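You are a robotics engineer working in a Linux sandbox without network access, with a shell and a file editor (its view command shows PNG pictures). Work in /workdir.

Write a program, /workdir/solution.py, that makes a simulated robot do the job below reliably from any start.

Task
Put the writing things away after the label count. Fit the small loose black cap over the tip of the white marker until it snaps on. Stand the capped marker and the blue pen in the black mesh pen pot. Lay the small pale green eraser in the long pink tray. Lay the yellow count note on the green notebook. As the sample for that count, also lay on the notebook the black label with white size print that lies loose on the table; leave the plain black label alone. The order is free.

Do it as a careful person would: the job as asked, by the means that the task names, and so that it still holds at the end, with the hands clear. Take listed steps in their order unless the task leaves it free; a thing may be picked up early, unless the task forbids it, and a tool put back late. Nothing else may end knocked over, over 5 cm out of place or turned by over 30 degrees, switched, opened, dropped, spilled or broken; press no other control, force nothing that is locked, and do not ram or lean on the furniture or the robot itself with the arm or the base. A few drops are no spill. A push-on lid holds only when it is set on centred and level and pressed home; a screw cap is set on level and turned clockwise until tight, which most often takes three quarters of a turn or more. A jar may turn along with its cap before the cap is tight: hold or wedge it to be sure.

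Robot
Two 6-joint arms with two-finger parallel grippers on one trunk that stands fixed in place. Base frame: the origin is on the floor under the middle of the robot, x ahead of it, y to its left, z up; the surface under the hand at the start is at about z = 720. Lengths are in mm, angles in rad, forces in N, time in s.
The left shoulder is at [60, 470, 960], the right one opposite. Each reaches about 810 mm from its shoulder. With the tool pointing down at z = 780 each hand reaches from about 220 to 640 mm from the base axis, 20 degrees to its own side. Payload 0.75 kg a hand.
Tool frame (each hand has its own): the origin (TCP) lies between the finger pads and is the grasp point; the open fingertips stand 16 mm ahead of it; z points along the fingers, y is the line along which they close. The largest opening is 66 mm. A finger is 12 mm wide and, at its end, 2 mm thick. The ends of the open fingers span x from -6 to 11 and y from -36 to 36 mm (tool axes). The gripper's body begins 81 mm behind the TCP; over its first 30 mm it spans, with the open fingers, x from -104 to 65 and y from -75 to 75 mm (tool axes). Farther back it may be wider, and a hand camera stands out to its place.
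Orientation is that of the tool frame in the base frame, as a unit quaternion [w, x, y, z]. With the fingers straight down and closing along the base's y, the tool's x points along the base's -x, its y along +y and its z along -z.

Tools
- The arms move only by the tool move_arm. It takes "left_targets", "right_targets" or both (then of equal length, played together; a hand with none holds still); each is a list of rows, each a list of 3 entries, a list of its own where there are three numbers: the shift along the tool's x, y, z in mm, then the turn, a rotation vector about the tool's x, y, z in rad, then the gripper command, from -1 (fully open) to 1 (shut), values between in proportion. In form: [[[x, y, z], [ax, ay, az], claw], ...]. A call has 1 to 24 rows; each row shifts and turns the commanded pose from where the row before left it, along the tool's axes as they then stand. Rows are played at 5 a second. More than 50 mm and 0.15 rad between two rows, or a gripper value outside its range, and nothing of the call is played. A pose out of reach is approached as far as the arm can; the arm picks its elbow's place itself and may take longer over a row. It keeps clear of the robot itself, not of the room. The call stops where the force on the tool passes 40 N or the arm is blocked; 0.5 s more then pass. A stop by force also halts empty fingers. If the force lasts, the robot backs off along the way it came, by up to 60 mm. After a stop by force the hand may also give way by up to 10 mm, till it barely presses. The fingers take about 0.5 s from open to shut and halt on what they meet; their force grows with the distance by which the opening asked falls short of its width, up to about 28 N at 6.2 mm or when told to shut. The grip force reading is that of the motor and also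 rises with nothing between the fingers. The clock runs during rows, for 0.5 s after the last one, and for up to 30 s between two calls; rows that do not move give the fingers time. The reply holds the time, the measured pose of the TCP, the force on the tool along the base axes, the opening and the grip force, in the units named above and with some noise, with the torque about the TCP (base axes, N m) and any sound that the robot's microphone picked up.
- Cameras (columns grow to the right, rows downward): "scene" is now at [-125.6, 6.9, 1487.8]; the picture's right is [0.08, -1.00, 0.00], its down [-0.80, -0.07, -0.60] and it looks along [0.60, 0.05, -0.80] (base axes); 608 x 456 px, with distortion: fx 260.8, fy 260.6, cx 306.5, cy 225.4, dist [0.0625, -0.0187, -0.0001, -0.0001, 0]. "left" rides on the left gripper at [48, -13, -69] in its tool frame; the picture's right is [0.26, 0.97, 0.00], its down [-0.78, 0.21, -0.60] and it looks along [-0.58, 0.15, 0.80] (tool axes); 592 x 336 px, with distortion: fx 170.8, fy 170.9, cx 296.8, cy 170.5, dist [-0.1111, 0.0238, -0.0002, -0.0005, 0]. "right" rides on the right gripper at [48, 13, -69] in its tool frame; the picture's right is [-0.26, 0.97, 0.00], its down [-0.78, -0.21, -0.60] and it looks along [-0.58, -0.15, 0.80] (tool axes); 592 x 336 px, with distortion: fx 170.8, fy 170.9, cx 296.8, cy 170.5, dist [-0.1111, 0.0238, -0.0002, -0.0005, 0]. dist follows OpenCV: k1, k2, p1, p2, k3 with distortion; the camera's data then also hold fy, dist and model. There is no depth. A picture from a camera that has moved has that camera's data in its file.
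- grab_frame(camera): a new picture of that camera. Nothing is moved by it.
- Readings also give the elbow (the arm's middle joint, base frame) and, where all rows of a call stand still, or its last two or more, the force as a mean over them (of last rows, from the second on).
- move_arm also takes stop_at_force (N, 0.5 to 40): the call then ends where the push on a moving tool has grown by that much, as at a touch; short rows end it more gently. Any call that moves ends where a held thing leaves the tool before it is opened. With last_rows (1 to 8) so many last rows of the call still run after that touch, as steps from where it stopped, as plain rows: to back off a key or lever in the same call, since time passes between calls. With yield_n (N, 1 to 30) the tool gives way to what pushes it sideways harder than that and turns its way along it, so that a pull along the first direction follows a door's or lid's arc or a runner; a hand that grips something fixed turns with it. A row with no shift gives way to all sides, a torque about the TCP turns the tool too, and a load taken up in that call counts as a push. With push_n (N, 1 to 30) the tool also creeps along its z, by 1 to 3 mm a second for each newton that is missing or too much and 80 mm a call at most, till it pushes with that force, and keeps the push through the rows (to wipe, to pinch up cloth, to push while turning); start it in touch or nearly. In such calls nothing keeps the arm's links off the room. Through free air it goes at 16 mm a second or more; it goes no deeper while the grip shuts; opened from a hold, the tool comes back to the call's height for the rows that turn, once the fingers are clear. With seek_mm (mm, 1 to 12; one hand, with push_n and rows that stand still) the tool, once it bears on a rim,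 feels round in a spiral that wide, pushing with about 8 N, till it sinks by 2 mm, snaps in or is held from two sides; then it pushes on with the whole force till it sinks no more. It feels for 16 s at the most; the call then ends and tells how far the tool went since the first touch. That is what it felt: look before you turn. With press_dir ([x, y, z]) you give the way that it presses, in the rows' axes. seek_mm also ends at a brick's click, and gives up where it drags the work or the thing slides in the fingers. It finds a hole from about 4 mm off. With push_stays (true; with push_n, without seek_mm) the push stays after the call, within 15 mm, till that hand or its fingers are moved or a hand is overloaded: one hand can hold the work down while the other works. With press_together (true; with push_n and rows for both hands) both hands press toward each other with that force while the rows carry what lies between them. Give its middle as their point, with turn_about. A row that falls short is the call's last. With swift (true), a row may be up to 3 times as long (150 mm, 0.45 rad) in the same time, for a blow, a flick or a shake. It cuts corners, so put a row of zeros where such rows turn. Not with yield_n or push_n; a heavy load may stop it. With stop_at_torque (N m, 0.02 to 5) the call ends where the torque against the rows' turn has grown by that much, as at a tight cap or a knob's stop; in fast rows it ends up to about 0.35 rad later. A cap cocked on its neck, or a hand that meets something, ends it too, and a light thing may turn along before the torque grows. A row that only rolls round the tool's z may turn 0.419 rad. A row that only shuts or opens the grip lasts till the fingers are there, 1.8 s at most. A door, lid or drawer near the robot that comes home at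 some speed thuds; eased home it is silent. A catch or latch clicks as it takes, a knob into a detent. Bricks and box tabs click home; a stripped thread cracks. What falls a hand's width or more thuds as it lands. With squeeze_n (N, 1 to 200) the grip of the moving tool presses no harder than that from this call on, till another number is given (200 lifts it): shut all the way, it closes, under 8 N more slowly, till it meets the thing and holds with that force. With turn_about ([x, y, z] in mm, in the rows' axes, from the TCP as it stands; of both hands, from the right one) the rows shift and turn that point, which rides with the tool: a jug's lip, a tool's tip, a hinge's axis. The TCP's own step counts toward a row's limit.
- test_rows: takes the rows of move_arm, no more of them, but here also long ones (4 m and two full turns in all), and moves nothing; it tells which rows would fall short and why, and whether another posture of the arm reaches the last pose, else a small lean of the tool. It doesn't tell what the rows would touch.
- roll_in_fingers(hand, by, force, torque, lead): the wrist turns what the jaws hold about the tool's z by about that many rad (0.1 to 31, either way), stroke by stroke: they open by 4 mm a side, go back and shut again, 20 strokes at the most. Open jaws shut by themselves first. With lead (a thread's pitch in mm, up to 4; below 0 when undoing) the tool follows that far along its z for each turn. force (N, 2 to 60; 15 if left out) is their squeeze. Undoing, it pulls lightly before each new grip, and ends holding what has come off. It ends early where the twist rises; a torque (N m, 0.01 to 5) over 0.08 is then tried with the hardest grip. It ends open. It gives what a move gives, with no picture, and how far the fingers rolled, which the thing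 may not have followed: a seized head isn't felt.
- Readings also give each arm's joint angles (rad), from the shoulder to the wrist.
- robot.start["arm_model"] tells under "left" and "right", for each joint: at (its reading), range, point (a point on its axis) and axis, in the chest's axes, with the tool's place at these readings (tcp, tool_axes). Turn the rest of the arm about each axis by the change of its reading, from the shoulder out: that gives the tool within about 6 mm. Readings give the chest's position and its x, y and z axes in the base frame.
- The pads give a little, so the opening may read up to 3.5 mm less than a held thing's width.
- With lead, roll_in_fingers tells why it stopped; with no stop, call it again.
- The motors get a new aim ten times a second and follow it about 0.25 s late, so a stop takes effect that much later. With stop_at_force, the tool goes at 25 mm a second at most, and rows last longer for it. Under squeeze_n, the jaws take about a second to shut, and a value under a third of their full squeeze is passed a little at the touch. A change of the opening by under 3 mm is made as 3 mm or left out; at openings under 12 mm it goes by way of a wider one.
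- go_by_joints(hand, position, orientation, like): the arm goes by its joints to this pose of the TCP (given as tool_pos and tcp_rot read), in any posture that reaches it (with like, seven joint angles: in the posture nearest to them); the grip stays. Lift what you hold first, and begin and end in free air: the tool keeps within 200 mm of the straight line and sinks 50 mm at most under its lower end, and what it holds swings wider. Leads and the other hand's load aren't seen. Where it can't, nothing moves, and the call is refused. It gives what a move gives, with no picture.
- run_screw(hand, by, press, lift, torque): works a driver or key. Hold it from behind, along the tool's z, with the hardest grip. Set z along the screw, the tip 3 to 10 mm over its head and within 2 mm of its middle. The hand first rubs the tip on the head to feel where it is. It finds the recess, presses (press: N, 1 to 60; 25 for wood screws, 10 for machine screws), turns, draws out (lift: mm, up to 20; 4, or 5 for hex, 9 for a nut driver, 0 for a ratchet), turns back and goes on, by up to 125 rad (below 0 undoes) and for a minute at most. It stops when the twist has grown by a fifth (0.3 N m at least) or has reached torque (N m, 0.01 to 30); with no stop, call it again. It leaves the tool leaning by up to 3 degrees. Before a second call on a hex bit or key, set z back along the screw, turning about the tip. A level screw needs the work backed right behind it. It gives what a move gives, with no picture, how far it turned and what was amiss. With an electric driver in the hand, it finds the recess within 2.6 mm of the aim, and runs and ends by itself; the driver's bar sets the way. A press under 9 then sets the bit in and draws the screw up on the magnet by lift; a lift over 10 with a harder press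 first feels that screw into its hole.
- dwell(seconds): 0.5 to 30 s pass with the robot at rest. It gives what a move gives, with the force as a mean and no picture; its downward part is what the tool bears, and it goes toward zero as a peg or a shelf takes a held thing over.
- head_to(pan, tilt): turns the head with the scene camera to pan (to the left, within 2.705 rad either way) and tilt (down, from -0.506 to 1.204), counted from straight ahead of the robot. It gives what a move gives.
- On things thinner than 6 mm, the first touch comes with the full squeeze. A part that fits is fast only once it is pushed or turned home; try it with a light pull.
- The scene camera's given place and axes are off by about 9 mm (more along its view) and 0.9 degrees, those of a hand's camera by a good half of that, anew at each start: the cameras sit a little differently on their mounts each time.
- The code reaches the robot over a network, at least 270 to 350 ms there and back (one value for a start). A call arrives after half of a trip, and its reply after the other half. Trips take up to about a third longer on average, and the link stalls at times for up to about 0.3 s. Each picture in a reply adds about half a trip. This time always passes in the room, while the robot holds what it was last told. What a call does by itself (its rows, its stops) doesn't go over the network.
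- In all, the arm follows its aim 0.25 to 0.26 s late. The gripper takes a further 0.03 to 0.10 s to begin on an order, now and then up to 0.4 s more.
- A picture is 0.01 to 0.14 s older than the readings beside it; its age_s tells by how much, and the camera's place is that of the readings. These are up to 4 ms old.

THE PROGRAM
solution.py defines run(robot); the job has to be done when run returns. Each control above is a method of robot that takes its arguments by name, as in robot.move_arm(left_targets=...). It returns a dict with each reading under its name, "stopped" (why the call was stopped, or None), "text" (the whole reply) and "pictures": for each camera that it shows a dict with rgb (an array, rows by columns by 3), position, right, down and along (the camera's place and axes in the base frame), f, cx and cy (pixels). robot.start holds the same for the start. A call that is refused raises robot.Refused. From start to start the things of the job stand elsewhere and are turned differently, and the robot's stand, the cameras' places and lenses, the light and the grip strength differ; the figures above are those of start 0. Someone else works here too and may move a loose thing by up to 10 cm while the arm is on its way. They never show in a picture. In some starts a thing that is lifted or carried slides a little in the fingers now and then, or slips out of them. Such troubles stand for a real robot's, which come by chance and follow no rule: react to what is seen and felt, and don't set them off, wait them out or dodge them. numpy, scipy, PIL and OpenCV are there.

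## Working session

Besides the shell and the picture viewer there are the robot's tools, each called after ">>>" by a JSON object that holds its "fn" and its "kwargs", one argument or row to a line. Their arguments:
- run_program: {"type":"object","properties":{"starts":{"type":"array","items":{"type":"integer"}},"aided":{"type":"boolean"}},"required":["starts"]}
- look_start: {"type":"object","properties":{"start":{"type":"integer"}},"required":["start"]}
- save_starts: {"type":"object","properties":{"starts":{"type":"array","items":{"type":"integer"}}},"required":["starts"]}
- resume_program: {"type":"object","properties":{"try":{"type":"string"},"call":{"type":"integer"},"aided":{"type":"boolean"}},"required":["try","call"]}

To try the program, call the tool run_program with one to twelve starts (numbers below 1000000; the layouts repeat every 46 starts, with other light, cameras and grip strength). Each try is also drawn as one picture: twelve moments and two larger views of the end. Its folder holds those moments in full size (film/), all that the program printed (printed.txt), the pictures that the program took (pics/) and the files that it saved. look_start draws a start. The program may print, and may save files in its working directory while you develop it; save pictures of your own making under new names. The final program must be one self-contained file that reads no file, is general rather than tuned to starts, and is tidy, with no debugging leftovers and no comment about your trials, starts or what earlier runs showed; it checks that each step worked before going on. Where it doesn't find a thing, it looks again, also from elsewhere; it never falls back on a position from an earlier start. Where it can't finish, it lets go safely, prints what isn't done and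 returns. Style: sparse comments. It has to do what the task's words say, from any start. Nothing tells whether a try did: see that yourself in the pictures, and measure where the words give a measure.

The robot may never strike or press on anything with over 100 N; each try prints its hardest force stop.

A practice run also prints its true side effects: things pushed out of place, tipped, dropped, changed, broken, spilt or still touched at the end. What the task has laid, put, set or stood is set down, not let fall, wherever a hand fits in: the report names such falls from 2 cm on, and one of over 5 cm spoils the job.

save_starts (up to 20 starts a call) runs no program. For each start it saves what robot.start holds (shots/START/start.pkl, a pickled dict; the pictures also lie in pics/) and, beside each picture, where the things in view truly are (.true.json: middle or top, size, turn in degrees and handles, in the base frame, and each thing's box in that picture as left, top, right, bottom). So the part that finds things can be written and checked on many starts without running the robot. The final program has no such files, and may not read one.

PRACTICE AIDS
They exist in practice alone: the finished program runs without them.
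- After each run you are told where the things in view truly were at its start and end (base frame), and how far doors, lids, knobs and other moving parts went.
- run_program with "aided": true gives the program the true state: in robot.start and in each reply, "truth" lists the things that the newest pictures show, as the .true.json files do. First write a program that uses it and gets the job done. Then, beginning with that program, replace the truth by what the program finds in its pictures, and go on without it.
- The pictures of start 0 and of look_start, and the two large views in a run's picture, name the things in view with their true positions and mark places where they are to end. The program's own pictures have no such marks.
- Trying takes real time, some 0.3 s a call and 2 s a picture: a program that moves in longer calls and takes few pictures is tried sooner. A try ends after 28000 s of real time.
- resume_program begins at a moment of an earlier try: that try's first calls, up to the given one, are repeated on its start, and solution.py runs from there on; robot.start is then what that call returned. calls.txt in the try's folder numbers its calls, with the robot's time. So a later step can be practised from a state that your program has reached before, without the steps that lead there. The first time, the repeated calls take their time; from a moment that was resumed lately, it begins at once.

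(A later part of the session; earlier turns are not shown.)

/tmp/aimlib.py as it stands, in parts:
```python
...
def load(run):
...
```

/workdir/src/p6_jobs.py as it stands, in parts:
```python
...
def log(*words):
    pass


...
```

>>> {"fn": "run_program", "kwargs": {
  "starts": [188,50,96,84,74,69],
  "aided": true
}}

```text
start 188: the program ran to its end; ended at 272 s after 97 calls; force stops 0; side effects: none; picture: runs/035_start188/film.png
truly, at the start (base frame, mm): marker pen middle [364.0, -1.0, 727.0], turned -90.0 degrees; pen pot top [331.0, -185.0, 724.0], turned -98.0 degrees; pen middle [225.0, -52.0, 725.0], turned -180.0 degrees; eraser middle [233.0, -240.0, 723.0], turned 125.0 degrees; pen tray top [415.0, -316.0, 724.0], turned 89.0 degrees; count note middle [400.0, 10.0, 720.0], its own corners [[371.0, 23.0, 721.0], [386.0, -18.0, 720.0], [429.0, -3.0, 721.0], [415.0, 38.0, 721.0]], 100% lying open; notebook middle [261.0, 254.0, 726.0], turned -80.0 degrees; lone size label middle [360.0, -100.0, 721.0], its own corners [[346.0, -98.0, 721.0], [351.0, -111.0, 721.0], [374.0, -102.0, 721.0], [369.0, -89.0, 721.0]], 100% lying open; pen pot middle [331.0, -185.0, 769.0], turned -98.0 degrees; xxxl size label middle [492.0, 132.0, 728.0], its own corners [[498.0, 144.0, 730.0], [486.0, 143.0, 725.0], [485.0, 120.0, 726.0], [498.0, 120.0, 733.0]], 100% lying open; xxxl size label middle [498.0, 124.0, 729.0], its own corners [[494.0, 137.0, 727.0], [507.0, 135.0, 731.0], [503.0, 111.0, 731.0], [490.0, 113.0, 728.0]], 100% lying open; xxxl size label middle [500.0, 164.0, 729.0], its own corners [[509.0, 174.0, 730.0], [495.0, 177.0, 729.0], [491.0, 153.0, 728.0], [504.0, 151.0, 730.0]], 100% lying open; xxxl size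 label middle [511.0, 157.0, 732.0], its own corners [[498.0, 155.0, 733.0], [507.0, 144.0, 734.0], [525.0, 160.0, 730.0], [515.0, 171.0, 731.0]], 100% lying open; xxxl size label middle [517.0, 144.0, 729.0], its own corners [[524.0, 133.0, 728.0], [530.0, 145.0, 728.0], [509.0, 155.0, 730.0], [503.0, 143.0, 731.0]], 100% lying open; xxxl size label middle [505.0, 186.0, 730.0], its own corners [[509.0, 172.0, 731.0], [518.0, 182.0, 733.0], [502.0, 199.0, 728.0], [492.0, 189.0, 728.0]], 100% lying open; xxxl size label middle [519.0, 107.0, 730.0], its own corners [[530.0, 116.0, 730.0], [532.0, 103.0, 730.0], [509.0, 98.0, 729.0], [506.0, 112.0, 731.0]], 100% lying open
truly, at the end (base frame, mm): marker pen middle [364.0, -1.0, 727.0], turned -90.0 degrees; pen pot top [331.0, -185.0, 724.0], turned -98.0 degrees; pen middle [225.0, -52.0, 725.0], turned -180.0 degrees; eraser middle [413.0, -495.0, 727.0], turned -92.0 degrees; pen tray top [415.0, -316.0, 724.0], turned 89.0 degrees; count note middle [400.0, 10.0, 720.0], its own corners [[371.0, 23.0, 721.0], [386.0, -18.0, 720.0], [429.0, -3.0, 721.0], [415.0, 38.0, 721.0]], 100% lying open; notebook middle [261.0, 254.0, 726.0], turned -80.0 degrees; lone size label middle [360.0, -100.0, 721.0], its own corners [[346.0, -98.0, 721.0], [351.0, -111.0, 721.0], [374.0, -102.0, 721.0], [369.0, -89.0, 721.0]], 100% lying open; count slip middle [350.0, -650.0, 720.0], its own corners [[338.0, -642.0, 721.0], [344.0, -663.0, 721.0], [361.0, -659.0, 721.0], [356.0, -637.0, 721.0]], 100% lying open; long pink tray middle [415.0, -316.0, 725.0], turned 89.0 degrees; filled mailing bag middle [520.0, -463.0, 765.0]; pen pot middle [331.0, -185.0, 769.0], turned -98.0 degrees; marker cap middle [239.0, -130.0, 736.0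], turned -90.0 degrees; sack of cloth offcuts middle [621.0, -424.0, 770.0], turned -90.0 degrees
eraser: the eraser isn't seen where it was put
Everything is put away.

start 50: the program ran to its end; ended at 263 s after 98 calls; force stops 0; side effects: none; picture: runs/035_start50/film.png
truly, at the start (base frame, mm): marker pen middle [364.0, -1.0, 727.0], turned -90.0 degrees; pen pot top [331.0, -185.0, 724.0], turned -98.0 degrees; pen middle [225.0, -52.0, 725.0], turned -180.0 degrees; pen tray top [415.0, -316.0, 724.0], turned 89.0 degrees; count note middle [400.0, 10.0, 720.0], its own corners [[371.0, 23.0, 721.0], [386.0, -18.0, 720.0], [429.0, -3.0, 721.0], [415.0, 38.0, 721.0]], 100% lying open; notebook middle [261.0, 254.0, 726.0], turned -80.0 degrees; lone size label middle [360.0, -100.0, 721.0], its own corners [[346.0, -98.0, 721.0], [351.0, -111.0, 721.0], [374.0, -102.0, 721.0], [369.0, -89.0, 721.0]], 100% lying open; pen pot middle [331.0, -185.0, 769.0], turned -98.0 degrees; long pink tray middle [415.0, -316.0, 725.0], turned 89.0 degrees; xxxl size label middle [492.0, 132.0, 728.0], its own corners [[498.0, 144.0, 730.0], [486.0, 144.0, 725.0], [485.0, 120.0, 726.0], [498.0, 120.0, 733.0]], 100% lying open; filled mailing bag middle [520.0, -463.0, 765.0]; xxxl size label middle [498.0, 124.0, 729.0], its own corners [[494.0, 137.0, 727.0], [507.0, 135.0, 731.0], [503.0, 111.0, 731.0], [490.0, 113.0, 728.0]], 100% lying open; xxxl size label middle [506.0, 115.0, 727.0], its own corners [[515.0, 126.0, 728.0], [502.0, 128.0, 726.0], [497.0, 105.0, 726.0], [510.0, 102.0, 727.0]], 100% lying open; xxl size label middle [501.0, 148.0, 727.0], its own corners [[503.0, 134.0, 726.0], [490.0, 140.0, 725.0], [499.0, 162.0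, 728.0], [512.0, 156.0, 728.0]], 100% lying open; xxxl size label middle [500.0, 164.0, 729.0], its own corners [[509.0, 174.0, 730.0], [495.0, 177.0, 729.0], [491.0, 153.0, 728.0], [504.0, 151.0, 730.0]], 100% lying open; tape tag middle [483.0, -90.0, 721.0], turned -72.0 degrees
truly, at the end (base frame, mm): marker pen middle [364.0, -1.0, 727.0], turned -90.0 degrees; pen pot top [332.0, -184.0, 724.0], turned -98.0 degrees; pen middle [225.0, -52.0, 725.0], turned -180.0 degrees; eraser middle [422.0, -135.0, 727.0], turned -63.0 degrees; pen tray top [416.0, -316.0, 724.0], turned 89.0 degrees; count note middle [400.0, 10.0, 720.0], its own corners [[371.0, 23.0, 721.0], [386.0, -18.0, 720.0], [429.0, -3.0, 721.0], [415.0, 38.0, 721.0]], 100% lying open; notebook middle [261.0, 254.0, 726.0], turned -80.0 degrees; lone size label middle [360.0, -100.0, 721.0], its own corners [[346.0, -98.0, 721.0], [351.0, -111.0, 721.0], [374.0, -102.0, 721.0], [369.0, -89.0, 721.0]], 100% lying open; count slip middle [350.0, -650.0, 720.0], its own corners [[339.0, -642.0, 721.0], [344.0, -663.0, 721.0], [361.0, -658.0, 721.0], [356.0, -637.0, 721.0]], 100% lying open; long pink tray middle [416.0, -316.0, 725.0], turned 89.0 degrees; filled mailing bag middle [520.0, -463.0, 765.0]; pen pot middle [332.0, -184.0, 769.0], turned -98.0 degrees; marker cap middle [239.0, -130.0, 736.0], turned -90.0 degrees; sack of cloth offcuts middle [621.0, -424.0, 770.0], turned -90.0 degrees
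Everything is put away.

start 96: the program ran to its end; ended at 263 s after 95 calls; force stops 0; side effects: none; picture: runs/035_start96/film.png
truly, at the start (base frame, mm): marker pen middle [364.0, -1.0, 727.0], turned -90.0 degrees; pen pot top [331.0, -185.0, 724.0], turned -98.0 degrees; pen middle [225.0, -52.0, 725.0], turned -180.0 degrees; eraser middle [233.0, -240.0, 723.0], turned 125.0 degrees; pen tray top [415.0, -316.0, 724.0], turned 89.0 degrees; count note middle [400.0, 10.0, 720.0], its own corners [[371.0, 23.0, 721.0], [386.0, -18.0, 720.0], [429.0, -3.0, 721.0], [415.0, 38.0, 721.0]], 100% lying open; notebook middle [261.0, 254.0, 726.0], turned -80.0 degrees; lone size label middle [360.0, -100.0, 721.0], its own corners [[346.0, -98.0, 721.0], [351.0, -111.0, 721.0], [374.0, -102.0, 721.0], [369.0, -89.0, 721.0]], 100% lying open; pen pot middle [331.0, -185.0, 769.0], turned -98.0 degrees; long pink tray middle [415.0, -316.0, 725.0], turned 89.0 degrees; filled mailing bag middle [520.0, -463.0, 765.0]; tape tag middle [483.0, -90.0, 721.0], turned -72.0 degrees; marker cap middle [239.0, -130.0, 736.0], turned -90.0 degrees; number 7 tub middle [628.0, -134.0, 742.0], turned -101.0 degrees; stray blank label middle [552.0, -58.0, 721.0], its own corners [[540.0, -65.0, 721.0], [552.0, -72.0, 721.0], [564.0, -50.0, 721.0], [551.0, -44.0, 721.0]], 100% lying open; sack of cloth offcuts middle [621.0, -424.0, 770.0], turned -90.0 degrees
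truly, at the end (base frame, mm): marker pen middle [364.0, -1.0, 727.0], turned -90.0 degrees; pen pot top [331.0, -185.0, 724.0], turned -98.0 degrees; pen middle [225.0, -52.0, 725.0], turned -180.0 degrees; eraser middle [414.0, -501.0, 727.0], turned 55.0 degrees; pen tray top [415.0, -316.0, 724.0], turned 89.0 degrees; count note middle [400.0, 10.0, 720.0], its own corners [[371.0, 23.0, 721.0], [386.0, -18.0, 720.0], [429.0, -3.0, 721.0], [415.0, 38.0, 721.0]], 100% lying open; notebook middle [261.0, 254.0, 726.0], turned -80.0 degrees; lone size label middle [360.0, -100.0, 721.0], its own corners [[346.0, -98.0, 721.0], [351.0, -111.0, 721.0], [374.0, -102.0, 721.0], [369.0, -89.0, 721.0]], 100% lying open; count slip middle [350.0, -650.0, 720.0], its own corners [[339.0, -642.0, 721.0], [344.0, -663.0, 721.0], [361.0, -658.0, 721.0], [356.0, -637.0, 721.0]], 100% lying open; long pink tray middle [415.0, -316.0, 725.0], turned 89.0 degrees; filled mailing bag middle [520.0, -463.0, 765.0]; pen pot middle [331.0, -185.0, 769.0], turned -98.0 degrees; marker cap middle [239.0, -130.0, 736.0], turned -90.0 degrees; sack of cloth offcuts middle [621.0, -424.0, 770.0], turned -90.0 degrees
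truly, parts that move: kitchen scale tare button slides from 0 (shut) to 2 (open) mm: -0 at the start, -0 to -0 on the way, -0 at the end
Everything is put away.

start 84: the program ran to its end; ended at 367 s after 135 calls; force stops 2, the hardest at 56 N; side effects: none; picture: runs/035_start84/film.png
truly, at the start (base frame, mm): marker pen middle [414.0, 49.0, 727.0], turned -90.0 degrees; pen pot top [320.0, -294.0, 724.0], turned 4.0 degrees; pen middle [308.0, 98.0, 725.0], turned 5.0 degrees; eraser middle [238.0, -343.0, 723.0], turned -27.0 degrees; pen tray top [475.0, -235.0, 724.0], turned -90.0 degrees; count note middle [450.0, 60.0, 720.0], its own corners [[421.0, 73.0, 721.0], [436.0, 32.0, 720.0], [479.0, 47.0, 721.0], [465.0, 88.0, 721.0]], 100% lying open; notebook middle [328.0, 332.0, 726.0], turned -160.0 degrees; lone size label middle [410.0, -50.0, 721.0], its own corners [[396.0, -48.0, 721.0], [401.0, -61.0, 721.0], [424.0, -52.0, 721.0], [419.0, -39.0, 721.0]], 100% lying open; pen pot middle [320.0, -294.0, 769.0], turned 4.0 degrees; long pink tray middle [475.0, -235.0, 725.0], turned -90.0 degrees; filled mailing bag middle [570.0, -413.0, 765.0]; sack of cloth offcuts middle [671.0, -374.0, 770.0], turned -90.0 degrees; marker cap middle [289.0, -80.0, 736.0], turned -90.0 degrees; tape tag middle [533.0, -40.0, 721.0], turned -72.0 degrees; xxxl size label middle [542.0, 182.0, 728.0], its own corners [[548.0, 194.0, 730.0], [536.0, 193.0, 725.0], [535.0, 170.0, 726.0], [548.0, 170.0, 733.0]], 100% lying open; xxxl size label middle [548.0, 174.0, 729.0], its own corners [[544.0, 187.0, 727.0], [557.0, 185.0, 731.0], [553.0, 161.0, 731.0], [540.0, 163.0, 728.0]], 100% lying open
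truly, at the end (base frame, mm): marker pen middle [414.0, 49.0, 727.0], turned -90.0 degrees; pen middle [308.0, 98.0, 725.0], turned 5.0 degrees; eraser middle [479.0, -99.0, 727.0], turned 180.0 degrees; pen tray top [475.0, -235.0, 724.0], turned -90.0 degrees; count note middle [450.0, 60.0, 720.0], its own corners [[421.0, 73.0, 721.0], [436.0, 32.0, 720.0], [479.0, 47.0, 721.0], [465.0, 88.0, 721.0]], 100% lying open; notebook middle [328.0, 332.0, 726.0], turned -160.0 degrees; lone size label middle [410.0, -50.0, 721.0], its own corners [[396.0, -48.0, 721.0], [401.0, -61.0, 721.0], [424.0, -52.0, 721.0], [419.0, -39.0, 721.0]], 100% lying open; pen pot middle [325.0, -272.0, 769.0], turned -6.0 degrees; count slip middle [400.0, -600.0, 720.0], its own corners [[388.0, -592.0, 721.0], [394.0, -613.0, 721.0], [411.0, -609.0, 721.0], [406.0, -587.0, 721.0]], 100% lying open; filled mailing bag middle [570.0, -413.0, 765.0]; long pink tray middle [475.0, -235.0, 725.0], turned -90.0 degrees
Everything is put away.

start 74: the program ran to its end; ended at 268 s after 98 calls; force stops 0; side effects: none; picture: runs/035_start74/film.png
truly, at the start (base frame, mm): marker pen middle [414.0, -1.0, 727.0], turned -90.0 degrees; pen pot top [352.0, -221.0, 724.0], turned -165.0 degrees; pen middle [356.0, 83.0, 725.0], turned -20.0 degrees; eraser middle [251.0, -186.0, 723.0], turned -140.0 degrees; pen tray top [475.0, -285.0, 724.0], turned -90.0 degrees; count note middle [450.0, 10.0, 720.0], its own corners [[421.0, 23.0, 721.0], [436.0, -18.0, 720.0], [479.0, -3.0, 721.0], [465.0, 38.0, 721.0]], 100% lying open; notebook middle [308.0, 279.0, 726.0], turned 46.0 degrees; lone size label middle [410.0, -100.0, 721.0], its own corners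 [[396.0, -98.0, 721.0], [401.0, -111.0, 721.0], [424.0, -102.0, 721.0], [419.0, -89.0, 721.0]], 100% lying open; pen pot middle [352.0, -221.0, 769.0], turned -165.0 degrees; marker cap middle [289.0, -130.0, 736.0], turned -90.0 degrees; long pink tray middle [475.0, -285.0, 725.0], turned -90.0 degrees; xxxl size label middle [542.0, 132.0, 728.0], its own corners [[548.0, 144.0, 730.0], [536.0, 143.0, 725.0], [535.0, 120.0, 726.0], [548.0, 120.0, 733.0]], 100% lying open; xxxl size label middle [548.0, 124.0, 729.0], its own corners [[544.0, 137.0, 727.0], [557.0, 135.0, 731.0], [553.0, 111.0, 731.0], [540.0, 113.0, 728.0]], 100% lying open; xxxl size label middle [555.0, 186.0, 730.0], its own corners [[559.0, 172.0, 731.0], [568.0, 182.0, 733.0], [552.0, 199.0, 728.0], [542.0, 189.0, 728.0]], 100% lying open; xxxl size label middle [561.0, 157.0, 732.0], its own corners [[548.0, 155.0, 733.0], [557.0, 144.0, 734.0], [575.0, 160.0, 730.0], [565.0, 171.0, 731.0]], 100% lying open; xxxl size label middle [567.0, 144.0, 729.0], its own corners [[574.0, 133.0, 728.0], [580.0, 145.0, 728.0], [559.0, 155.0, 730.0], [553.0, 143.0, 731.0]], 100% lying open
truly, at the end (base frame, mm): marker pen middle [414.0, -1.0, 727.0], turned -90.0 degrees; pen pot top [352.0, -221.0, 724.0], turned -165.0 degrees; pen middle [356.0, 83.0, 725.0], turned -20.0 degrees; eraser middle [478.0, -183.0, 727.0], turned -91.0 degrees; pen tray top [475.0, -285.0, 724.0], turned -90.0 degrees; count note middle [450.0, 10.0, 720.0], its own corners [[421.0, 23.0, 721.0], [436.0, -18.0, 720.0], [479.0, -3.0, 721.0], [465.0, 38.0, 721.0]], 100% lying open; notebook middle [308.0, 279.0, 726.0], turned 46.0 degrees; lone size label middle [410.0, -100.0, 721.0], its own corners [[396.0, -98.0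, 721.0], [401.0, -111.0, 721.0], [424.0, -102.0, 721.0], [419.0, -89.0, 721.0]], 100% lying open; pen pot middle [352.0, -221.0, 769.0], turned -165.0 degrees; count slip middle [400.0, -650.0, 720.0], its own corners [[388.0, -642.0, 721.0], [394.0, -663.0, 721.0], [411.0, -659.0, 721.0], [406.0, -637.0, 721.0]], 100% lying open; filled mailing bag middle [570.0, -463.0, 765.0]; long pink tray middle [475.0, -285.0, 725.0], turned -90.0 degrees; marker cap middle [289.0, -130.0, 736.0], turned -90.0 degrees
Everything is put away.

start 69: the program ran to its end; ended at 254 s after 94 calls; force stops 0; side effects: none; picture: runs/035_start69/film.png
truly, at the start (base frame, mm): marker pen middle [414.0, -1.0, 727.0], turned -90.0 degrees; pen pot top [368.0, -234.0, 724.0], turned 17.0 degrees; pen middle [254.0, 13.0, 725.0], turned 14.0 degrees; eraser middle [269.0, -253.0, 723.0], turned 165.0 degrees; pen tray top [476.0, -285.0, 724.0], turned -90.0 degrees; count note middle [450.0, 10.0, 720.0], its own corners [[421.0, 23.0, 721.0], [436.0, -18.0, 720.0], [479.0, -3.0, 721.0], [465.0, 38.0, 721.0]], 100% lying open; notebook middle [331.0, 239.0, 726.0], turned 163.0 degrees; lone size label middle [410.0, -100.0, 721.0], its own corners [[396.0, -98.0, 721.0], [401.0, -111.0, 721.0], [424.0, -102.0, 721.0], [419.0, -89.0, 721.0]], 100% lying open; pen pot middle [368.0, -234.0, 769.0], turned 17.0 degrees; long pink tray middle [476.0, -285.0, 725.0], turned -90.0 degrees; marker cap middle [289.0, -130.0, 736.0], turned -90.0 degrees; tape tag middle [533.0, -90.0, 721.0], turned -72.0 degrees; number 7 tub middle [678.0, -134.0, 742.0], turned -101.0 degrees; xxxl size label middle [542.0, 132.0, 728.0], its own corners [[548.0,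 144.0, 730.0], [536.0, 144.0, 725.0], [535.0, 120.0, 726.0], [548.0, 120.0, 733.0]], 100% lying open; xxxl size label middle [548.0, 124.0, 729.0], its own corners [[544.0, 137.0, 727.0], [557.0, 135.0, 731.0], [553.0, 111.0, 731.0], [540.0, 113.0, 728.0]], 100% lying open; filled mailing bag middle [570.0, -463.0, 765.0]
truly, at the end (base frame, mm): marker pen middle [414.0, -1.0, 727.0], turned -90.0 degrees; pen pot top [368.0, -234.0, 724.0], turned 17.0 degrees; pen middle [254.0, 13.0, 725.0], turned 14.0 degrees; eraser middle [479.0, -238.0, 727.0], turned 91.0 degrees; pen tray top [476.0, -285.0, 724.0], turned -90.0 degrees; count note middle [450.0, 10.0, 720.0], its own corners [[421.0, 23.0, 721.0], [436.0, -18.0, 720.0], [479.0, -3.0, 721.0], [465.0, 38.0, 721.0]], 100% lying open; notebook middle [331.0, 239.0, 726.0], turned 163.0 degrees; lone size label middle [410.0, -100.0, 721.0], its own corners [[396.0, -98.0, 721.0], [401.0, -111.0, 721.0], [424.0, -102.0, 721.0], [419.0, -89.0, 721.0]], 100% lying open; pen pot middle [368.0, -234.0, 769.0], turned 17.0 degrees; count slip middle [400.0, -650.0, 720.0], its own corners [[389.0, -642.0, 721.0], [394.0, -663.0, 721.0], [411.0, -658.0, 721.0], [406.0, -637.0, 721.0]], 100% lying open; filled mailing bag middle [570.0, -463.0, 765.0]; long pink tray middle [476.0, -285.0, 725.0], turned -90.0 degrees; marker cap middle [289.0, -130.0, 736.0], turned -90.0 degrees
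Everything is put away.
```

```bash
cd /workdir; cut -c1-210 runs/035_start84/dbg.txt; echo; grep -v "^\[[0-9|]*\]    " runs/035_start188/dbg.txt | cut -c1-200
```

```text
[38|87] calib None
[38|87] take_stock
[38|87]  bare, capped 0.93 0.74
[38|87]    notebook [326.9 330.4 726.5] yaw 19 up 0 m 0.84 true [328.0, 332.0, 726.0] 
[38|87]    tray [ 473.7 -235.1  725.5] yaw 90 up 0 m 0.79 true [475.0, -235.0, 725.0] 
[38|87]    pot [ 317.7 -292.4  769. ] yaw 0 up 90 m 0.69 true [320.0, -294.0, 769.0] 
[38|87]    marker [414.8  49.6 726.7] yaw -1 up 0 m 0.93 true [414.0, 49.0, 727.0] 
[38|87]    label [409.3 -49.1 720.3] yaw 20 up 0 m 0.92 true [410.0, -50.0, 721.0] 
[38|87]    note [450.   60.6 720.3] yaw 19 up 0 m 0.87 true [450.0, 60.0, 720.0] 
[38|87]    pen [307.1 100.5 724.8] yaw -175 up 0 m 0.83 true [308.0, 98.0, 725.0] 
[38|87]    eraser [ 234.6 -342.   723.5] yaw 153 up 0 m 0.63 true [238.0, -343.0, 723.0] 
[38|87]    cap [288.2 -78.1 736.5] yaw 0 up 90 m 0.66 true [289.0, -80.0, 736.0] 
[38|87] job eraser
[38|87] pick right eraser
[40|0]  refind 0.48 eraser [ 234.8 -341.7  723.5] yaw 152 up 0 m 0.83 true [238.0, -343.0, 723.0]
[46|131]  lowered right p [ 233.9 -340.3  726.1] lean 33 w 31.9 g 0.1 F [-5.1, -4.1, 18.5] miss [ 1.5 -0.3  0.6]
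[49|135]  STOP right stopped in row 1 (right hand): the force on the tool passed its limit at 56 N (the readings are from after the stop); the commanded pose is now the measured one
[51|138]  holding right False 0.0
[54|144]  missed eraser
[56|0]  refind 6.55 eraser [ 238.6 -337.2  723.5] yaw 145 up 0 m 0.79 true [242.0, -338.0, 723.0]
[63|161]  lowered right p [ 245.3 -336.7  726.2] lean 34 w 30.2 g 0.0 F [0.7, -3.7, 26.5] miss [ 9.  -1.4  0.7]
[64|162]  STOP right stopped in row 1 (right hand): the force on the tool passed its limit at 40 N (the readings are from after the stop); the commanded pose is now the measured one
[68|169]  holding right False 0.0
[71|174]  missed eraser
[73|0]  refind 17.22 eraser [ 249.4 -324.8  723.5] yaw 137 up 0 m 0.92 true [252.0, -325.0, 723.0]
[76|0]  refind 5.45 eraser [ 249.3 -322.6  723.5] yaw 170 up 0 m 0.31 true [252.0, -325.0, 723.0]
[82|229]  lowered right p [ 248.1 -320.2  725.9] lean 42 w 31.9 g 0.0 F [-7.9, -3.1, 7.7] miss [ 0.2 -0.7  0.1]
[87|237]  holding right True 7.8
[87|237] picked right p [ 251.5 -318.3  756.1] lean 41 w 7.8 g 26.3 F [9.4, 1.4, -13.2]
[87|237] set_down right eraser
[90|0]  holding right True 7.8
[90|0]  refind 1.61 tray [ 472.6 -235.2  725.5] yaw 89 up 0 m 0.51 true [475.0, -235.0, 725.0]
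[96|258] set right p [478.5 -94.5 785.2] lean 37 w 18.8 g 0.1 F [10.2, 13.7, -9.9]
[96|258] confirm eraser
[97|0] confirmed eraser [478.2 -97.3 727.5] yaw -3 up 0 m 0.68 true [479.0, -99.0, 727.0]
[97|0] take_stock
[133|348]  bare, capped 0.92 0.72
[133|348]    notebook [327.2 329.5 726.5] yaw 19 up 0 m 0.85 true [328.0, 332.0, 726.0] 
[133|348]    tray [ 474.  -234.9  725.5] yaw 90 up 0 m 0.80 true [475.0, -235.0, 725.0] 
[133|348]    pot [ 322.9 -270.4  769. ] yaw 0 up 90 m 0.71 true [325.0, -272.0, 769.0] 
[133|348]    marker [414.2  49.8 726.7] yaw -1 up 0 m 0.92 true [414.0, 49.0, 727.0] 
[133|348]    label [409.5 -48.8 720.3] yaw 21 up 0 m 0.92 true [410.0, -50.0, 721.0] 
[133|348]    note [450.   60.9 720.3] yaw 18 up 0 m 0.84 true [450.0, 60.0, 720.0] 
[133|348]    pen [307.  101.  724.8] yaw -175 up 0 m 0.86 true [308.0, 98.0, 725.0] 
[133|348]    cap [288.4 -77.5 736.5] yaw 0 up 90 m 0.83 true [289.0, -80.0, 736.0] 
[133|348]    eraser [477.7 -98.3 727.5] yaw 1 up 0 m 0.80 true [479.0, -99.0, 727.0] DONE
[133|348] recover

[38|89] calib None
[38|89] take_stock
[38|89]  bare, capped 0.95 0.74
[38|89] job eraser
[38|89] pick right eraser
[40|0]  refind 1.87 eraser [ 234.4 -243.2  723.5] yaw 124 up 0 m 0.85 true [233.0, -240.0, 723.0]
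[44|132]  lowered right p [ 233.4 -239.8  727.1] lean 33 w 30.9 g 0.0 F [-9.1, -5.2, 12.7] miss [-0.5  0.6  1.6]
[49|140]  holding right True 7.7
[49|140] picked right p [ 234.  -239.9  755.9] lean 33 w 7.7 g 29.7 F [8.5, 5.4, -12.5]
[49|140] set_down right eraser
[52|0]  holding right True 7.5
[52|0]  refind 3.55 tray [ 411.9 -320.6  725.5] yaw 89 up 0 m 0.63 true [415.0, -316.0, 725.0]
[58|160] set right p [ 406.4 -502.9  786.2] lean 37 w 18.6 g 0.0 F [12.0, 4.9, -11.2]
[58|160] confirm eraser
[59|0]  !! confirm Trouble the eraser isn't seen where it was put
[59|0] recover
[61|164] take_stock
[95|252]  bare, capped 0.94 0.74
[95|252] recover
```

View /workdir/runs/035_start84/film.png

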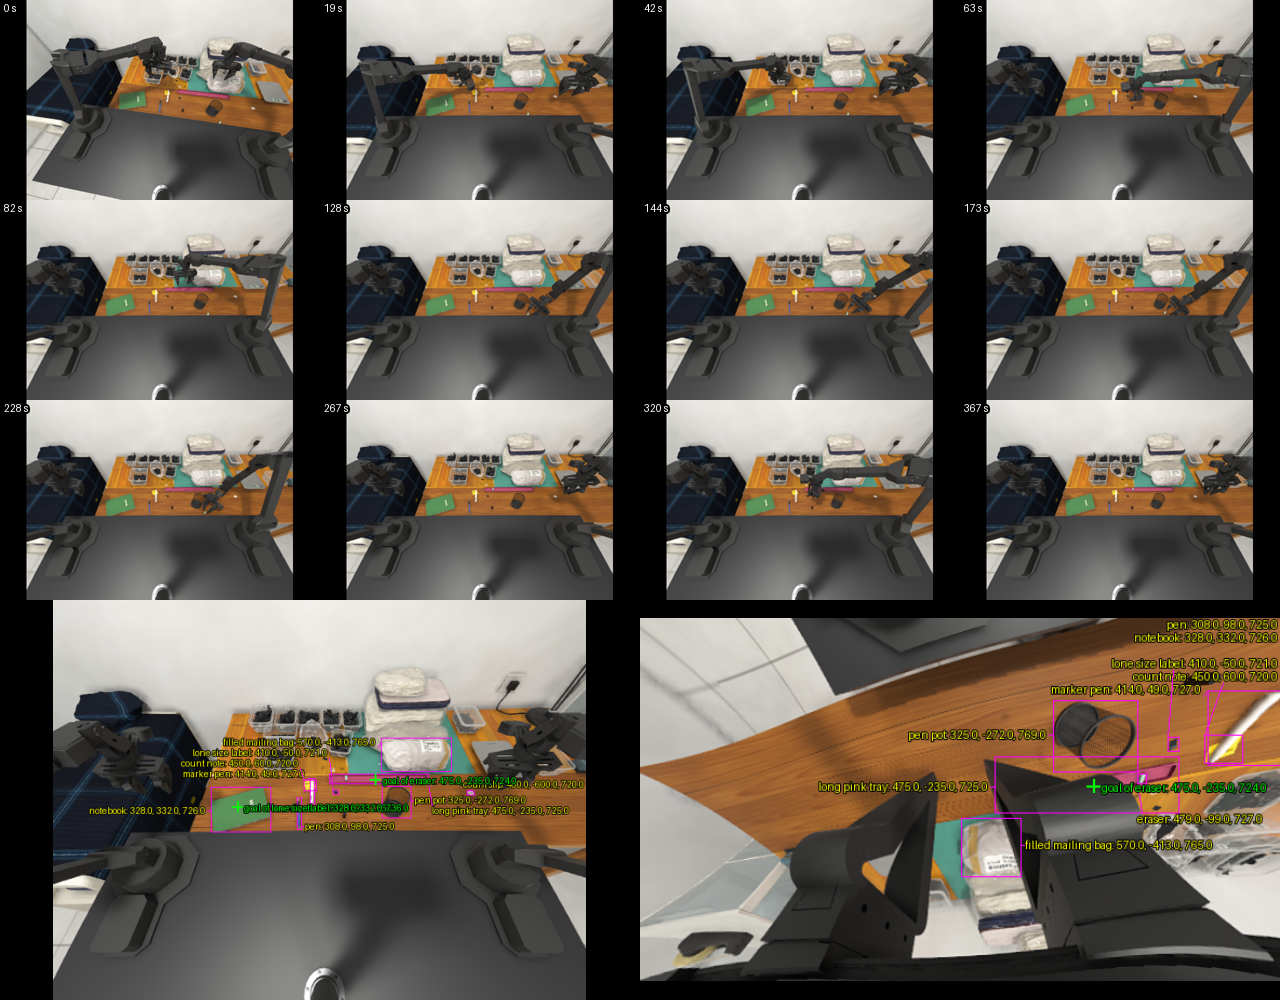

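```bash
cd /workdir; cat dev/off.py | head -60; cat > /tmp/c84.py <<'E'
import sys,pickle
sys.path.insert(0,'/workdir/dev')
import numpy as np
np.set_printoptions(precision=1,suppress=True,linewidth=200)
from scipy.spatial.transform import Rotation as Ro
L=pickle.load(open(f'/workdir/runs/{sys.argv[1]}/log.pkl','rb'))['log']
for i in range(int(sys.argv[2]),int(sys.argv[3])):
    n,kw,r=L[i]
    if n!='move_arm':
        T={t['name']:t for t in r.get('truth',[]) if 'centre' in t}
        print(i+1,n,[(k,T[k]['centre']) for k in ('pen pot','eraser') if k in T]); continue
    q=r['right_tcp_rot']; R=Ro.from_quat(np.roll(q,-1)).as_matrix()
    rows=kw.get('right_targets',[])
    print(i+1,r['time'],len(rows),'sum',np.sum([x[0] for x in rows],0) if rows else '', 'claw',[round(33*(1-x[2])) for x in rows][-3:],'p',np.array(r['right_tool_pos']),'Rz',np.round(R[2],2).tolist(),'F',r['right_force'],'w',r['right_grip_width'],r['right_grasp_force'],(r['stopped'] or '')[:30])
E
python3 /tmp/c84.py 035_start84 38 90; echo; python3 /tmp/c84.py 035_start188 38 50
```

```text
import sys,pickle,time,importlib; sys.path.insert(0,'/workdir/dev')
import glob,os
src=''.join(open(f).read() for f in sorted(glob.glob('/workdir/src/p*.py')))
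exec(compile(src,'src','exec'))
np.set_printoptions(precision=1,suppress=True,linewidth=200)
class Replay:
    def __init__(s,run):
        D=pickle.load(open(f'/workdir/runs/{run}/log.pkl','rb')); s.start=D['start']; s.log=D['log']; s.truth={}
        for rep in [s.start]+[l[2] for l in s.log]:
            for t in rep.get('truth') or []: s.truth.setdefault(t['name']+('_top' if 'top' in t else ''),t)
    def grab_frame(s,camera): return s.cur
    def views(s,arms):
        out=[]
        for n,kw,rep in s.log:
            if n=='grab_frame':
                s.cur=rep; c=kw['camera']
                out.append(View(rep['pictures'][c]) if c=='scene' else arms[c].look())
            elif 'left_tool_pos' in rep:
                for a in arms.values(): a.take(rep)
        return out
def lm_err(v,T):
    out=[]
    for n,z in(('lone size label',720.7),('tape tag',721),('stray blank label',720.7)):
        if n not in T: continue
        p=np.mean(T[n]['own_corners'],0) if 'own_corners' in T[n] else np.array(T[n]['centre'])
        if (v.p[2]-720)/norm(p-v.p)<0.55: continue
        G=grid(p[0]-25,p[0]+25,p[1]-25,p[1]+25,.5,z)
        if not v.sees(G).all(): continue
        o=v.sample(G).astype(float); d=np.linalg.norm(o-np.median(o.reshape(-1,3),0),axis=-1); b=(d>0.5*np.percentile(d,97)).astype(np.uint8)
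        n_,lab,st,ce=cv2.connectedComponentsWithStats(b); i=1+np.argmax(st[1:,4])
        mo=cv2.moments(cv2.convexHull(np.argwhere(lab==i).astype(np.int32)))
        if 200<mo['m00']/4<600: out.append((n[:4],np.array([mo['m10'],mo['m01']])/mo['m00']*.5-25))
    return out
def calibrated(run,cal=None):
    r=Replay(run); A={s:Arm(r,s) for s in('left','right')}
    c=pickle.load(open(f'/workdir/dev/{cal or run}.cal','rb'))
    for s,a in A.items(): a.errors,a.mount=c[s]
    V=r.views(A)
    if not cal: V[0].p,V[0].R=c['scene']
    return r,A,V
RUNS=[f'005_start{s}' for s in(0,1,4,9,11,16)]
def gauge(V,T): return np.r_[np.median([e for v in V[1:] for n,e in lm_err(v,T)],0),0]
def overlay(v,things,size=380,pad=14):
    uv=np.vstack([v.project(np.vstack(t.pieces())) for t in things]); c=(uv.min(0)+uv.max(0))/2; h=(uv.max(0)-uv.min(0)).max()/2+pad; s=size/2/h
    M=np.array([[s,0,size/2-s*c[0]],[0,s,size/2-s*c[1]]]); im=cv2.warpAffine(v.rgb[...,::-1],M,(size,size),flags=cv2.INTER_CUBIC)
    for t in things:
        for col,l,here,n in t.outline(v):
            for p in here: cv2.circle(im,tuple(np.int32((M@np.r_[p,1])*8)),8,(0,255,0) if t.kind!='notebook' else (0,0,255),-1,shift=3)
    cv2.putText(im,' '.join(f'{t.kind} {t.match:.2f}' for t in things),(2,12),0,.45,(0,255,255))
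    return im
def sheet(ims,cols,name='a'):
    ims=list(ims)+[np.zeros_like(ims[0])]*(-len(ims)%cols)
    cv2.imwrite(f'/workdir/dev/v/{name}.png',np.vstack([np.hstack(ims[i:i+cols]) for i in range(0,len(ims),cols)]))
def RV(run):
    """desk and views by call number (1-based, as in dbg.txt) of a full run"""
    r=Replay(run); d=Tidy(r); c=pickle.load(open(f'/workdir/runs/{run}/cal.pkl','rb')); V={}
    for a in d.arms: a.errors,a.mount=c[a.side]
    d.head=c['scene']; A={a.side:a for a in d.arms}; T={}
    for i,(n,kw,rep) in enumerate(r.log):
        for t in rep.get('truth') or []: T={**T,t['name']+('_top' if 'top' in t else ''):t}
39 121.6 17 sum [-34.8  63.5 214.2] claw [32, 32, 32] p [ 238.1 -353.1  778.9] Rz [0.45, 0.25, -0.86] F [3.0, -1.4, 7.2] w 31.9 0.0 
40 grab_frame [('pen pot', [320.0, -294.0, 769.0]), ('eraser', [238.0, -343.0, 723.0])]
41 123.9 4 sum [-16.9  -6.9  28.3] claw [32, 32, 32] p [ 235.6 -352.3  744.7] Rz [0.46, 0.25, -0.85] F [-4.7, 0.0, 9.2] w 31.9 0.1 
42 125.1 2 sum [-0.6 -0.2 -0. ] claw [32, 32] p [ 236.  -352.3  744.6] Rz [0.46, 0.25, -0.85] F [-5.3, -0.4, 8.8] w 31.9 0.0 
43 126.4 2 sum [-0.1 -1.1 -0. ] claw [32, 32] p [ 235.8 -353.3  743.7] Rz [0.46, 0.24, -0.85] F [-6.9, 1.0, 8.0] w 31.9 0.1 
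44 128.0 4 sum [-4.2 -1.4  7.8] claw [32, 32, 32] p [ 236.8 -353.5  737. ] Rz [0.46, 0.24, -0.85] F [-8.0, -2.6, 22.3] w 32.2 0.1 
45 129.3 2 sum [ 3.1 -1.4  0.4] claw [32, 32] p [ 236.8 -353.4  737. ] Rz [0.46, 0.24, -0.85] F [-4.9, -6.3, 20.0] w 32.2 0.3 
46 130.6 2 sum [ 1.1 -0.7  0.4] claw [32, 32] p [ 236.7 -353.5  736.9] Rz [0.47, 0.24, -0.85] F [-5.1, -4.1, 18.5] w 31.9 0.1 
47 132.3 3 sum [0. 0. 0.] claw [23, 23, 23] p [ 235.4 -353.2  736.1] Rz [0.47, 0.24, -0.85] F [-5.0, -2.3, 9.4] w 22.7 0.1 
48 133.6 2 sum [-3.2  2.3  0.8] claw [23, 23] p [ 235.9 -352.7  736.1] Rz [0.46, 0.25, -0.85] F [-1.6, -8.1, 23.0] w 24.1 2.7 
49 134.7 3 sum [0. 0. 0.] claw [0, 0, 0] p [ 235.8 -353.6  737.8] Rz [0.47, 0.26, -0.85] F [-3.4, -7.7, 16.3] w 0.6 27.0 stopped in row 1 (right hand):
50 136.3 4 sum [ -2.3  17.8 -15.9] claw [0, 0, 0] p [ 247.  -349.4  748.1] Rz [0.43, 0.29, -0.85] F [-0.6, -2.1, -11.7] w 0.0 21.5 
51 138.0 4 sum [ 16.3  -3.4 -13.8] claw [0, 0, 0] p [ 239.2 -350.2  766.8] Rz [0.46, 0.26, -0.85] F [8.4, 0.9, -14.0] w 0.0 21.5 
52 139.7 4 sum [-18.6  -9.1  24.1] claw [0, 0, 0] p [ 242.2 -353.7  741.2] Rz [0.44, 0.25, -0.86] F [-6.0, -1.4, 9.8] w 0.0 20.7 
53 142.2 5 sum [0. 0. 0.] claw [32, 32, 32] p [ 241.7 -353.9  741. ] Rz [0.44, 0.25, -0.86] F [-0.9, -0.1, -0.1] w 31.9 0.2 
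54 143.6 3 sum [ 14.   11.6 -27.5] claw [32, 32, 32] p [ 244.3 -352.7  767.2] Rz [0.43, 0.26, -0.86] F [5.3, 1.6, -12.9] w 31.9 0.0 
55 150.8 10 sum [ 2.3 -0.5 -4.6] claw [32, 32, 32] p [ 243.3 -353.4  777.7] Rz [0.44, 0.26, -0.86] F [-2.7, 0.2, 7.6] w 31.9 0.1 
56 grab_frame [('pen pot', [320.0, -294.0, 769.0]), ('eraser', [242.0, -338.0, 723.0])]
57 153.0 4 sum [-9.2 -7.1 32.5] claw [32, 32, 32] p [ 245.3 -346.5  744.5] Rz [0.44, 0.26, -0.86] F [4.0, -0.2, 6.3] w 31.9 0.0 
58 154.3 2 sum [ 5.2 -6.4  0.6] claw [32, 32] p [ 237.  -347.   744.1] Rz [0.45, 0.24, -0.86] F [3.3, 1.6, 3.0] w 31.9 0.0 
59 155.5 2 sum [-0.7 -0.8 -1.8] claw [32, 32] p [ 235.8 -349.8  745.1] Rz [0.46, 0.25, -0.85] F [0.4, 1.5, 3.2] w 31.9 0.1 
60 156.8 2 sum [-1.   3.3 -0. ] claw [32, 32] p [ 237.3 -348.9  745.4] Rz [0.46, 0.25, -0.85] F [-4.2, -0.5, 6.2] w 31.9 0.0 
61 158.5 4 sum [-13.8   5.4   6.1] claw [32, 32, 32] p [ 246.6 -349.7  737.6] Rz [0.44, 0.27, -0.86] F [-7.0, -3.1, 15.4] w 32.2 0.7 
62 159.7 2 sum [ 5.5 -6.9  3.5] claw [32, 32] p [ 246.4 -350.   737.3] Rz [0.45, 0.26, -0.85] F [-3.1, -5.1, 24.0] w 31.4 0.1 
63 161.0 2 sum [ 5.7 -6.6  3.3] claw [32, 32] p [ 245.8 -350.3  736.9] Rz [0.46, 0.26, -0.85] F [0.7, -3.7, 26.5] w 30.2 0.0 
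64 162.1 3 sum [0. 0. 0.] claw [23, 23, 23] p [ 243.3 -351.3  736.1] Rz [0.47, 0.25, -0.85] F [-1.2, -3.4, 3.1] w 22.1 0.1 stopped in row 1 (right hand):
65 163.3 2 sum [ 1.9  7.3 -4.7] claw [23, 23] p [ 246.  -348.2  738.8] Rz [0.44, 0.27, -0.86] F [7.6, -0.7, -13.0] w 22.4 0.2 
66 165.2 3 sum [0. 0. 0.] claw [0, 0, 0] p [ 245.8 -347.7  739.5] Rz [0.44, 0.27, -0.86] F [5.0, -1.2, -11.5] w 0.0 19.4 
67 166.9 4 sum [-0.4 11.9 -7. ] claw [0, 0, 0] p [ 253.4 -345.1  748. ] Rz [0.42, 0.31, -0.85] F [0.6, -1.3, -11.7] w 0.0 19.8 
68 168.6 4 sum [ 16.9  -8.5 -15.4] claw [0, 0, 0] p [ 241.2 -347.7  767. ] Rz [0.45, 0.26, -0.85] F [8.1, 0.8, -13.8] w 0.0 19.4 
69 170.2 4 sum [-16.6  -6.6  22.4] claw [0, 0, 0] p [ 243.6 -349.3  744. ] Rz [0.45, 0.26, -0.85] F [-5.9, -1.6, 9.9] w 0.0 20.1 
70 172.5 5 sum [0. 0. 0.] claw [32, 32, 32] p [ 244.5 -349.7  744.1] Rz [0.44, 0.27, -0.85] F [2.7, 1.1, 0.4] w 31.9 0.1 
71 173.8 2 sum [ 15.3  11.8 -26.7] claw [32, 32] p [ 245.5 -347.7  770.4] Rz [0.43, 0.28, -0.86] F [8.2, -0.3, -13.4] w 31.9 0.1 
72 193.3 15 sum [-2.6 27.8 -5.8] claw [32, 32, 32] p [ 245.3 -348.1  779.7] Rz [0.53, -0.14, -0.83] F [-5.2, -1.9, 7.3] w 31.9 0.1 
73 grab_frame [('pen pot', [320.0, -294.0, 769.0]), ('eraser', [252.0, -325.0, 723.0])]
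74 215.2 24 sum [ 57.4  -2.4 -87.7] claw [32, 32, 32] p [ 253.3 -336.5  887.4] Rz [-0.25, 0.55, -0.8] F [9.6, 0.2, -1.7] w 31.9 0.0 
75 219.1 14 sum [ 62.3 -15.9  86.2] claw [32, 32, 32] p [ 254.6 -332.9  783.1] Rz [-0.61, 0.15, -0.78] F [-7.7, -1.6, 8.6] w 31.9 0.1 
76 grab_frame [('pen pot', [320.0, -294.0, 769.0]), ('eraser', [252.0, -325.0, 723.0])]
77 222.2 8 sum [18.2 -4.6 31.7] claw [32, 32, 32] p [ 254.1 -327.3  744.6] Rz [-0.6, 0.18, -0.78] F [-9.1, -0.8, 6.6] w 31.9 0.1 
78 223.5 2 sum [-1.1  1.9 -0.9] claw [32, 32] p [ 252.1 -326.8  746.5] Rz [-0.61, 0.18, -0.77] F [-8.3, -0.5, 7.2] w 31.9 0.0 
79 224.8 2 sum [ 1.1  0.2 -0.8] claw [32, 32] p [ 253.  -328.1  746.5] Rz [-0.61, 0.19, -0.77] F [-6.5, -0.7, 6.6] w 31.9 0.0 
80 226.4 4 sum [ 8.3 -5.   6.9] claw [32, 32, 32] p [ 255.2 -328.4  737.8] Rz [-0.61, 0.17, -0.78] F [-7.5, -3.3, 14.8] w 31.1 0.1 
81 227.7 2 sum [-2.1  2.8 -0. ] claw [32, 32] p [ 255.  -328.5  737.9] Rz [-0.61, 0.18, -0.77] F [-6.9, -1.9, 8.4] w 31.6 0.1 
82 229.0 2 sum [-1.7  1.9 -0. ] claw [32, 32] p [ 252.9 -328.9  737.9] Rz [-0.61, 0.19, -0.77] F [-7.9, -3.1, 7.7] w 31.9 0.0 
83 230.5 3 sum [0. 0. 0.] claw [31, 31, 31] p [ 252.8 -328.9  737.9] Rz [-0.61, 0.19, -0.77] F [-6.6, -1.5, 5.9] w 31.9 0.1 
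84 231.7 2 sum [ 4.4 -4.9  0.7] claw [31, 31] p [ 253.9 -328.6  738. ] Rz [-0.62, 0.18, -0.77] F [-7.4, -2.5, 16.6] w 30.8 0.1 
85 233.4 3 sum [0. 0. 0.] claw [0, 0, 0] p [ 255.8 -328.6  736. ] Rz [-0.61, 0.18, -0.77] F [-4.4, -1.5, 12.0] w 7.6 27.1 
86 235.1 4 sum [-11.5 -11.2 -21.5] claw [0, 0, 0] p [ 264.7 -326.   748.3] Rz [-0.61, 0.13, -0.78] F [-0.7, -0.7, -10.5] w 7.8 27.4 
87 236.7 4 sum [-15.6  14.6  -9.9] claw [0, 0, 0] p [ 256.3 -326.8  768.1] Rz [-0.61, 0.17, -0.78] F [9.4, 1.4, -13.2] w 7.8 26.3 
88 242.8 24 sum [-189.1  -98.2 -133.5] claw [0, 0, 0] p [ 423.5 -238.2  899.5] Rz [-0.07, -0.22, -0.97] F [-9.8, -9.1, 1.4] w 7.8 27.1 
89 246.9 16 sum [-11.9 109.3  88.5] claw [0, 0, 0] p [469.8 -86.3 786.6] Rz [-0.61, 0.0, -0.79] F [-9.1, -10.9, 6.6] w 7.8 27.2 
90 grab_frame [('pen pot', [325.0, -272.0, 769.0]), ('eraser', [482.0, -95.0, 772.0])]

39 124.8 23 sum [  8.5 173.8 240.1] claw [32, 32, 32] p [ 240.3 -248.1  777.5] Rz [0.48, -0.21, -0.85] F [3.2, 2.3, 6.6] w 32.0 0.1 
40 grab_frame [('pen pot', [331.0, -185.0, 769.0]), ('eraser', [233.0, -240.0, 723.0])]
41 127.3 4 sum [-13.6  10.6  27.4] claw [32, 32, 32] p [ 239.3 -249.1  745.2] Rz [0.48, -0.22, -0.85] F [-7.8, -5.6, 7.8] w 32.0 0.0 
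42 128.9 4 sum [-4.5  1.9  7.7] claw [32, 32, 32] p [ 239.  -249.2  737. ] Rz [0.48, -0.22, -0.85] F [-6.7, -8.2, 12.6] w 31.5 0.0 
43 130.2 2 sum [-0.6  0.8 -0. ] claw [32, 32] p [ 239.2 -249.   737. ] Rz [0.47, -0.23, -0.85] F [-7.7, -7.1, 12.1] w 31.2 0.1 
44 131.5 2 sum [-1.2  0.2 -0. ] claw [32, 32] p [ 239.4 -249.   736.9] Rz [0.47, -0.23, -0.85] F [-9.1, -5.2, 12.7] w 30.9 0.0 
45 133.3 3 sum [0. 0. 0.] claw [23, 23, 23] p [ 240.3 -249.1  735.9] Rz [0.47, -0.23, -0.85] F [-6.7, -3.5, 10.7] w 22.2 0.0 
46 134.6 2 sum [1.3 1.6 0.8] claw [23, 23] p [ 240.6 -249.1  735.8] Rz [0.47, -0.22, -0.85] F [-4.7, -6.6, 13.3] w 21.8 0.0 
47 136.3 3 sum [0. 0. 0.] claw [0, 0, 0] p [ 241.6 -248.1  735.1] Rz [0.48, -0.22, -0.85] F [-5.0, -4.0, 8.4] w 7.7 29.5 
48 138.1 4 sum [ 14.5   7.2 -17.2] claw [0, 0, 0] p [ 246.9 -243.7  745.1] Rz [0.49, -0.19, -0.85] F [1.8, -0.3, -10.4] w 7.7 30.1 
49 139.8 4 sum [  4.9 -15.7 -16.4] claw [0, 0, 0] p [ 240.2 -248.4  765.8] Rz [0.48, -0.22, -0.85] F [8.5, 5.4, -12.5] w 7.7 29.7 
50 145.9 24 sum [-131.9 -171.9  -31.5] claw [0, 0, 0] p [ 361.  -452.5  786. ] Rz [0.34, -0.28, -0.9] F [-10.6, -1.7, 6.1] w 7.5 30.0 
```

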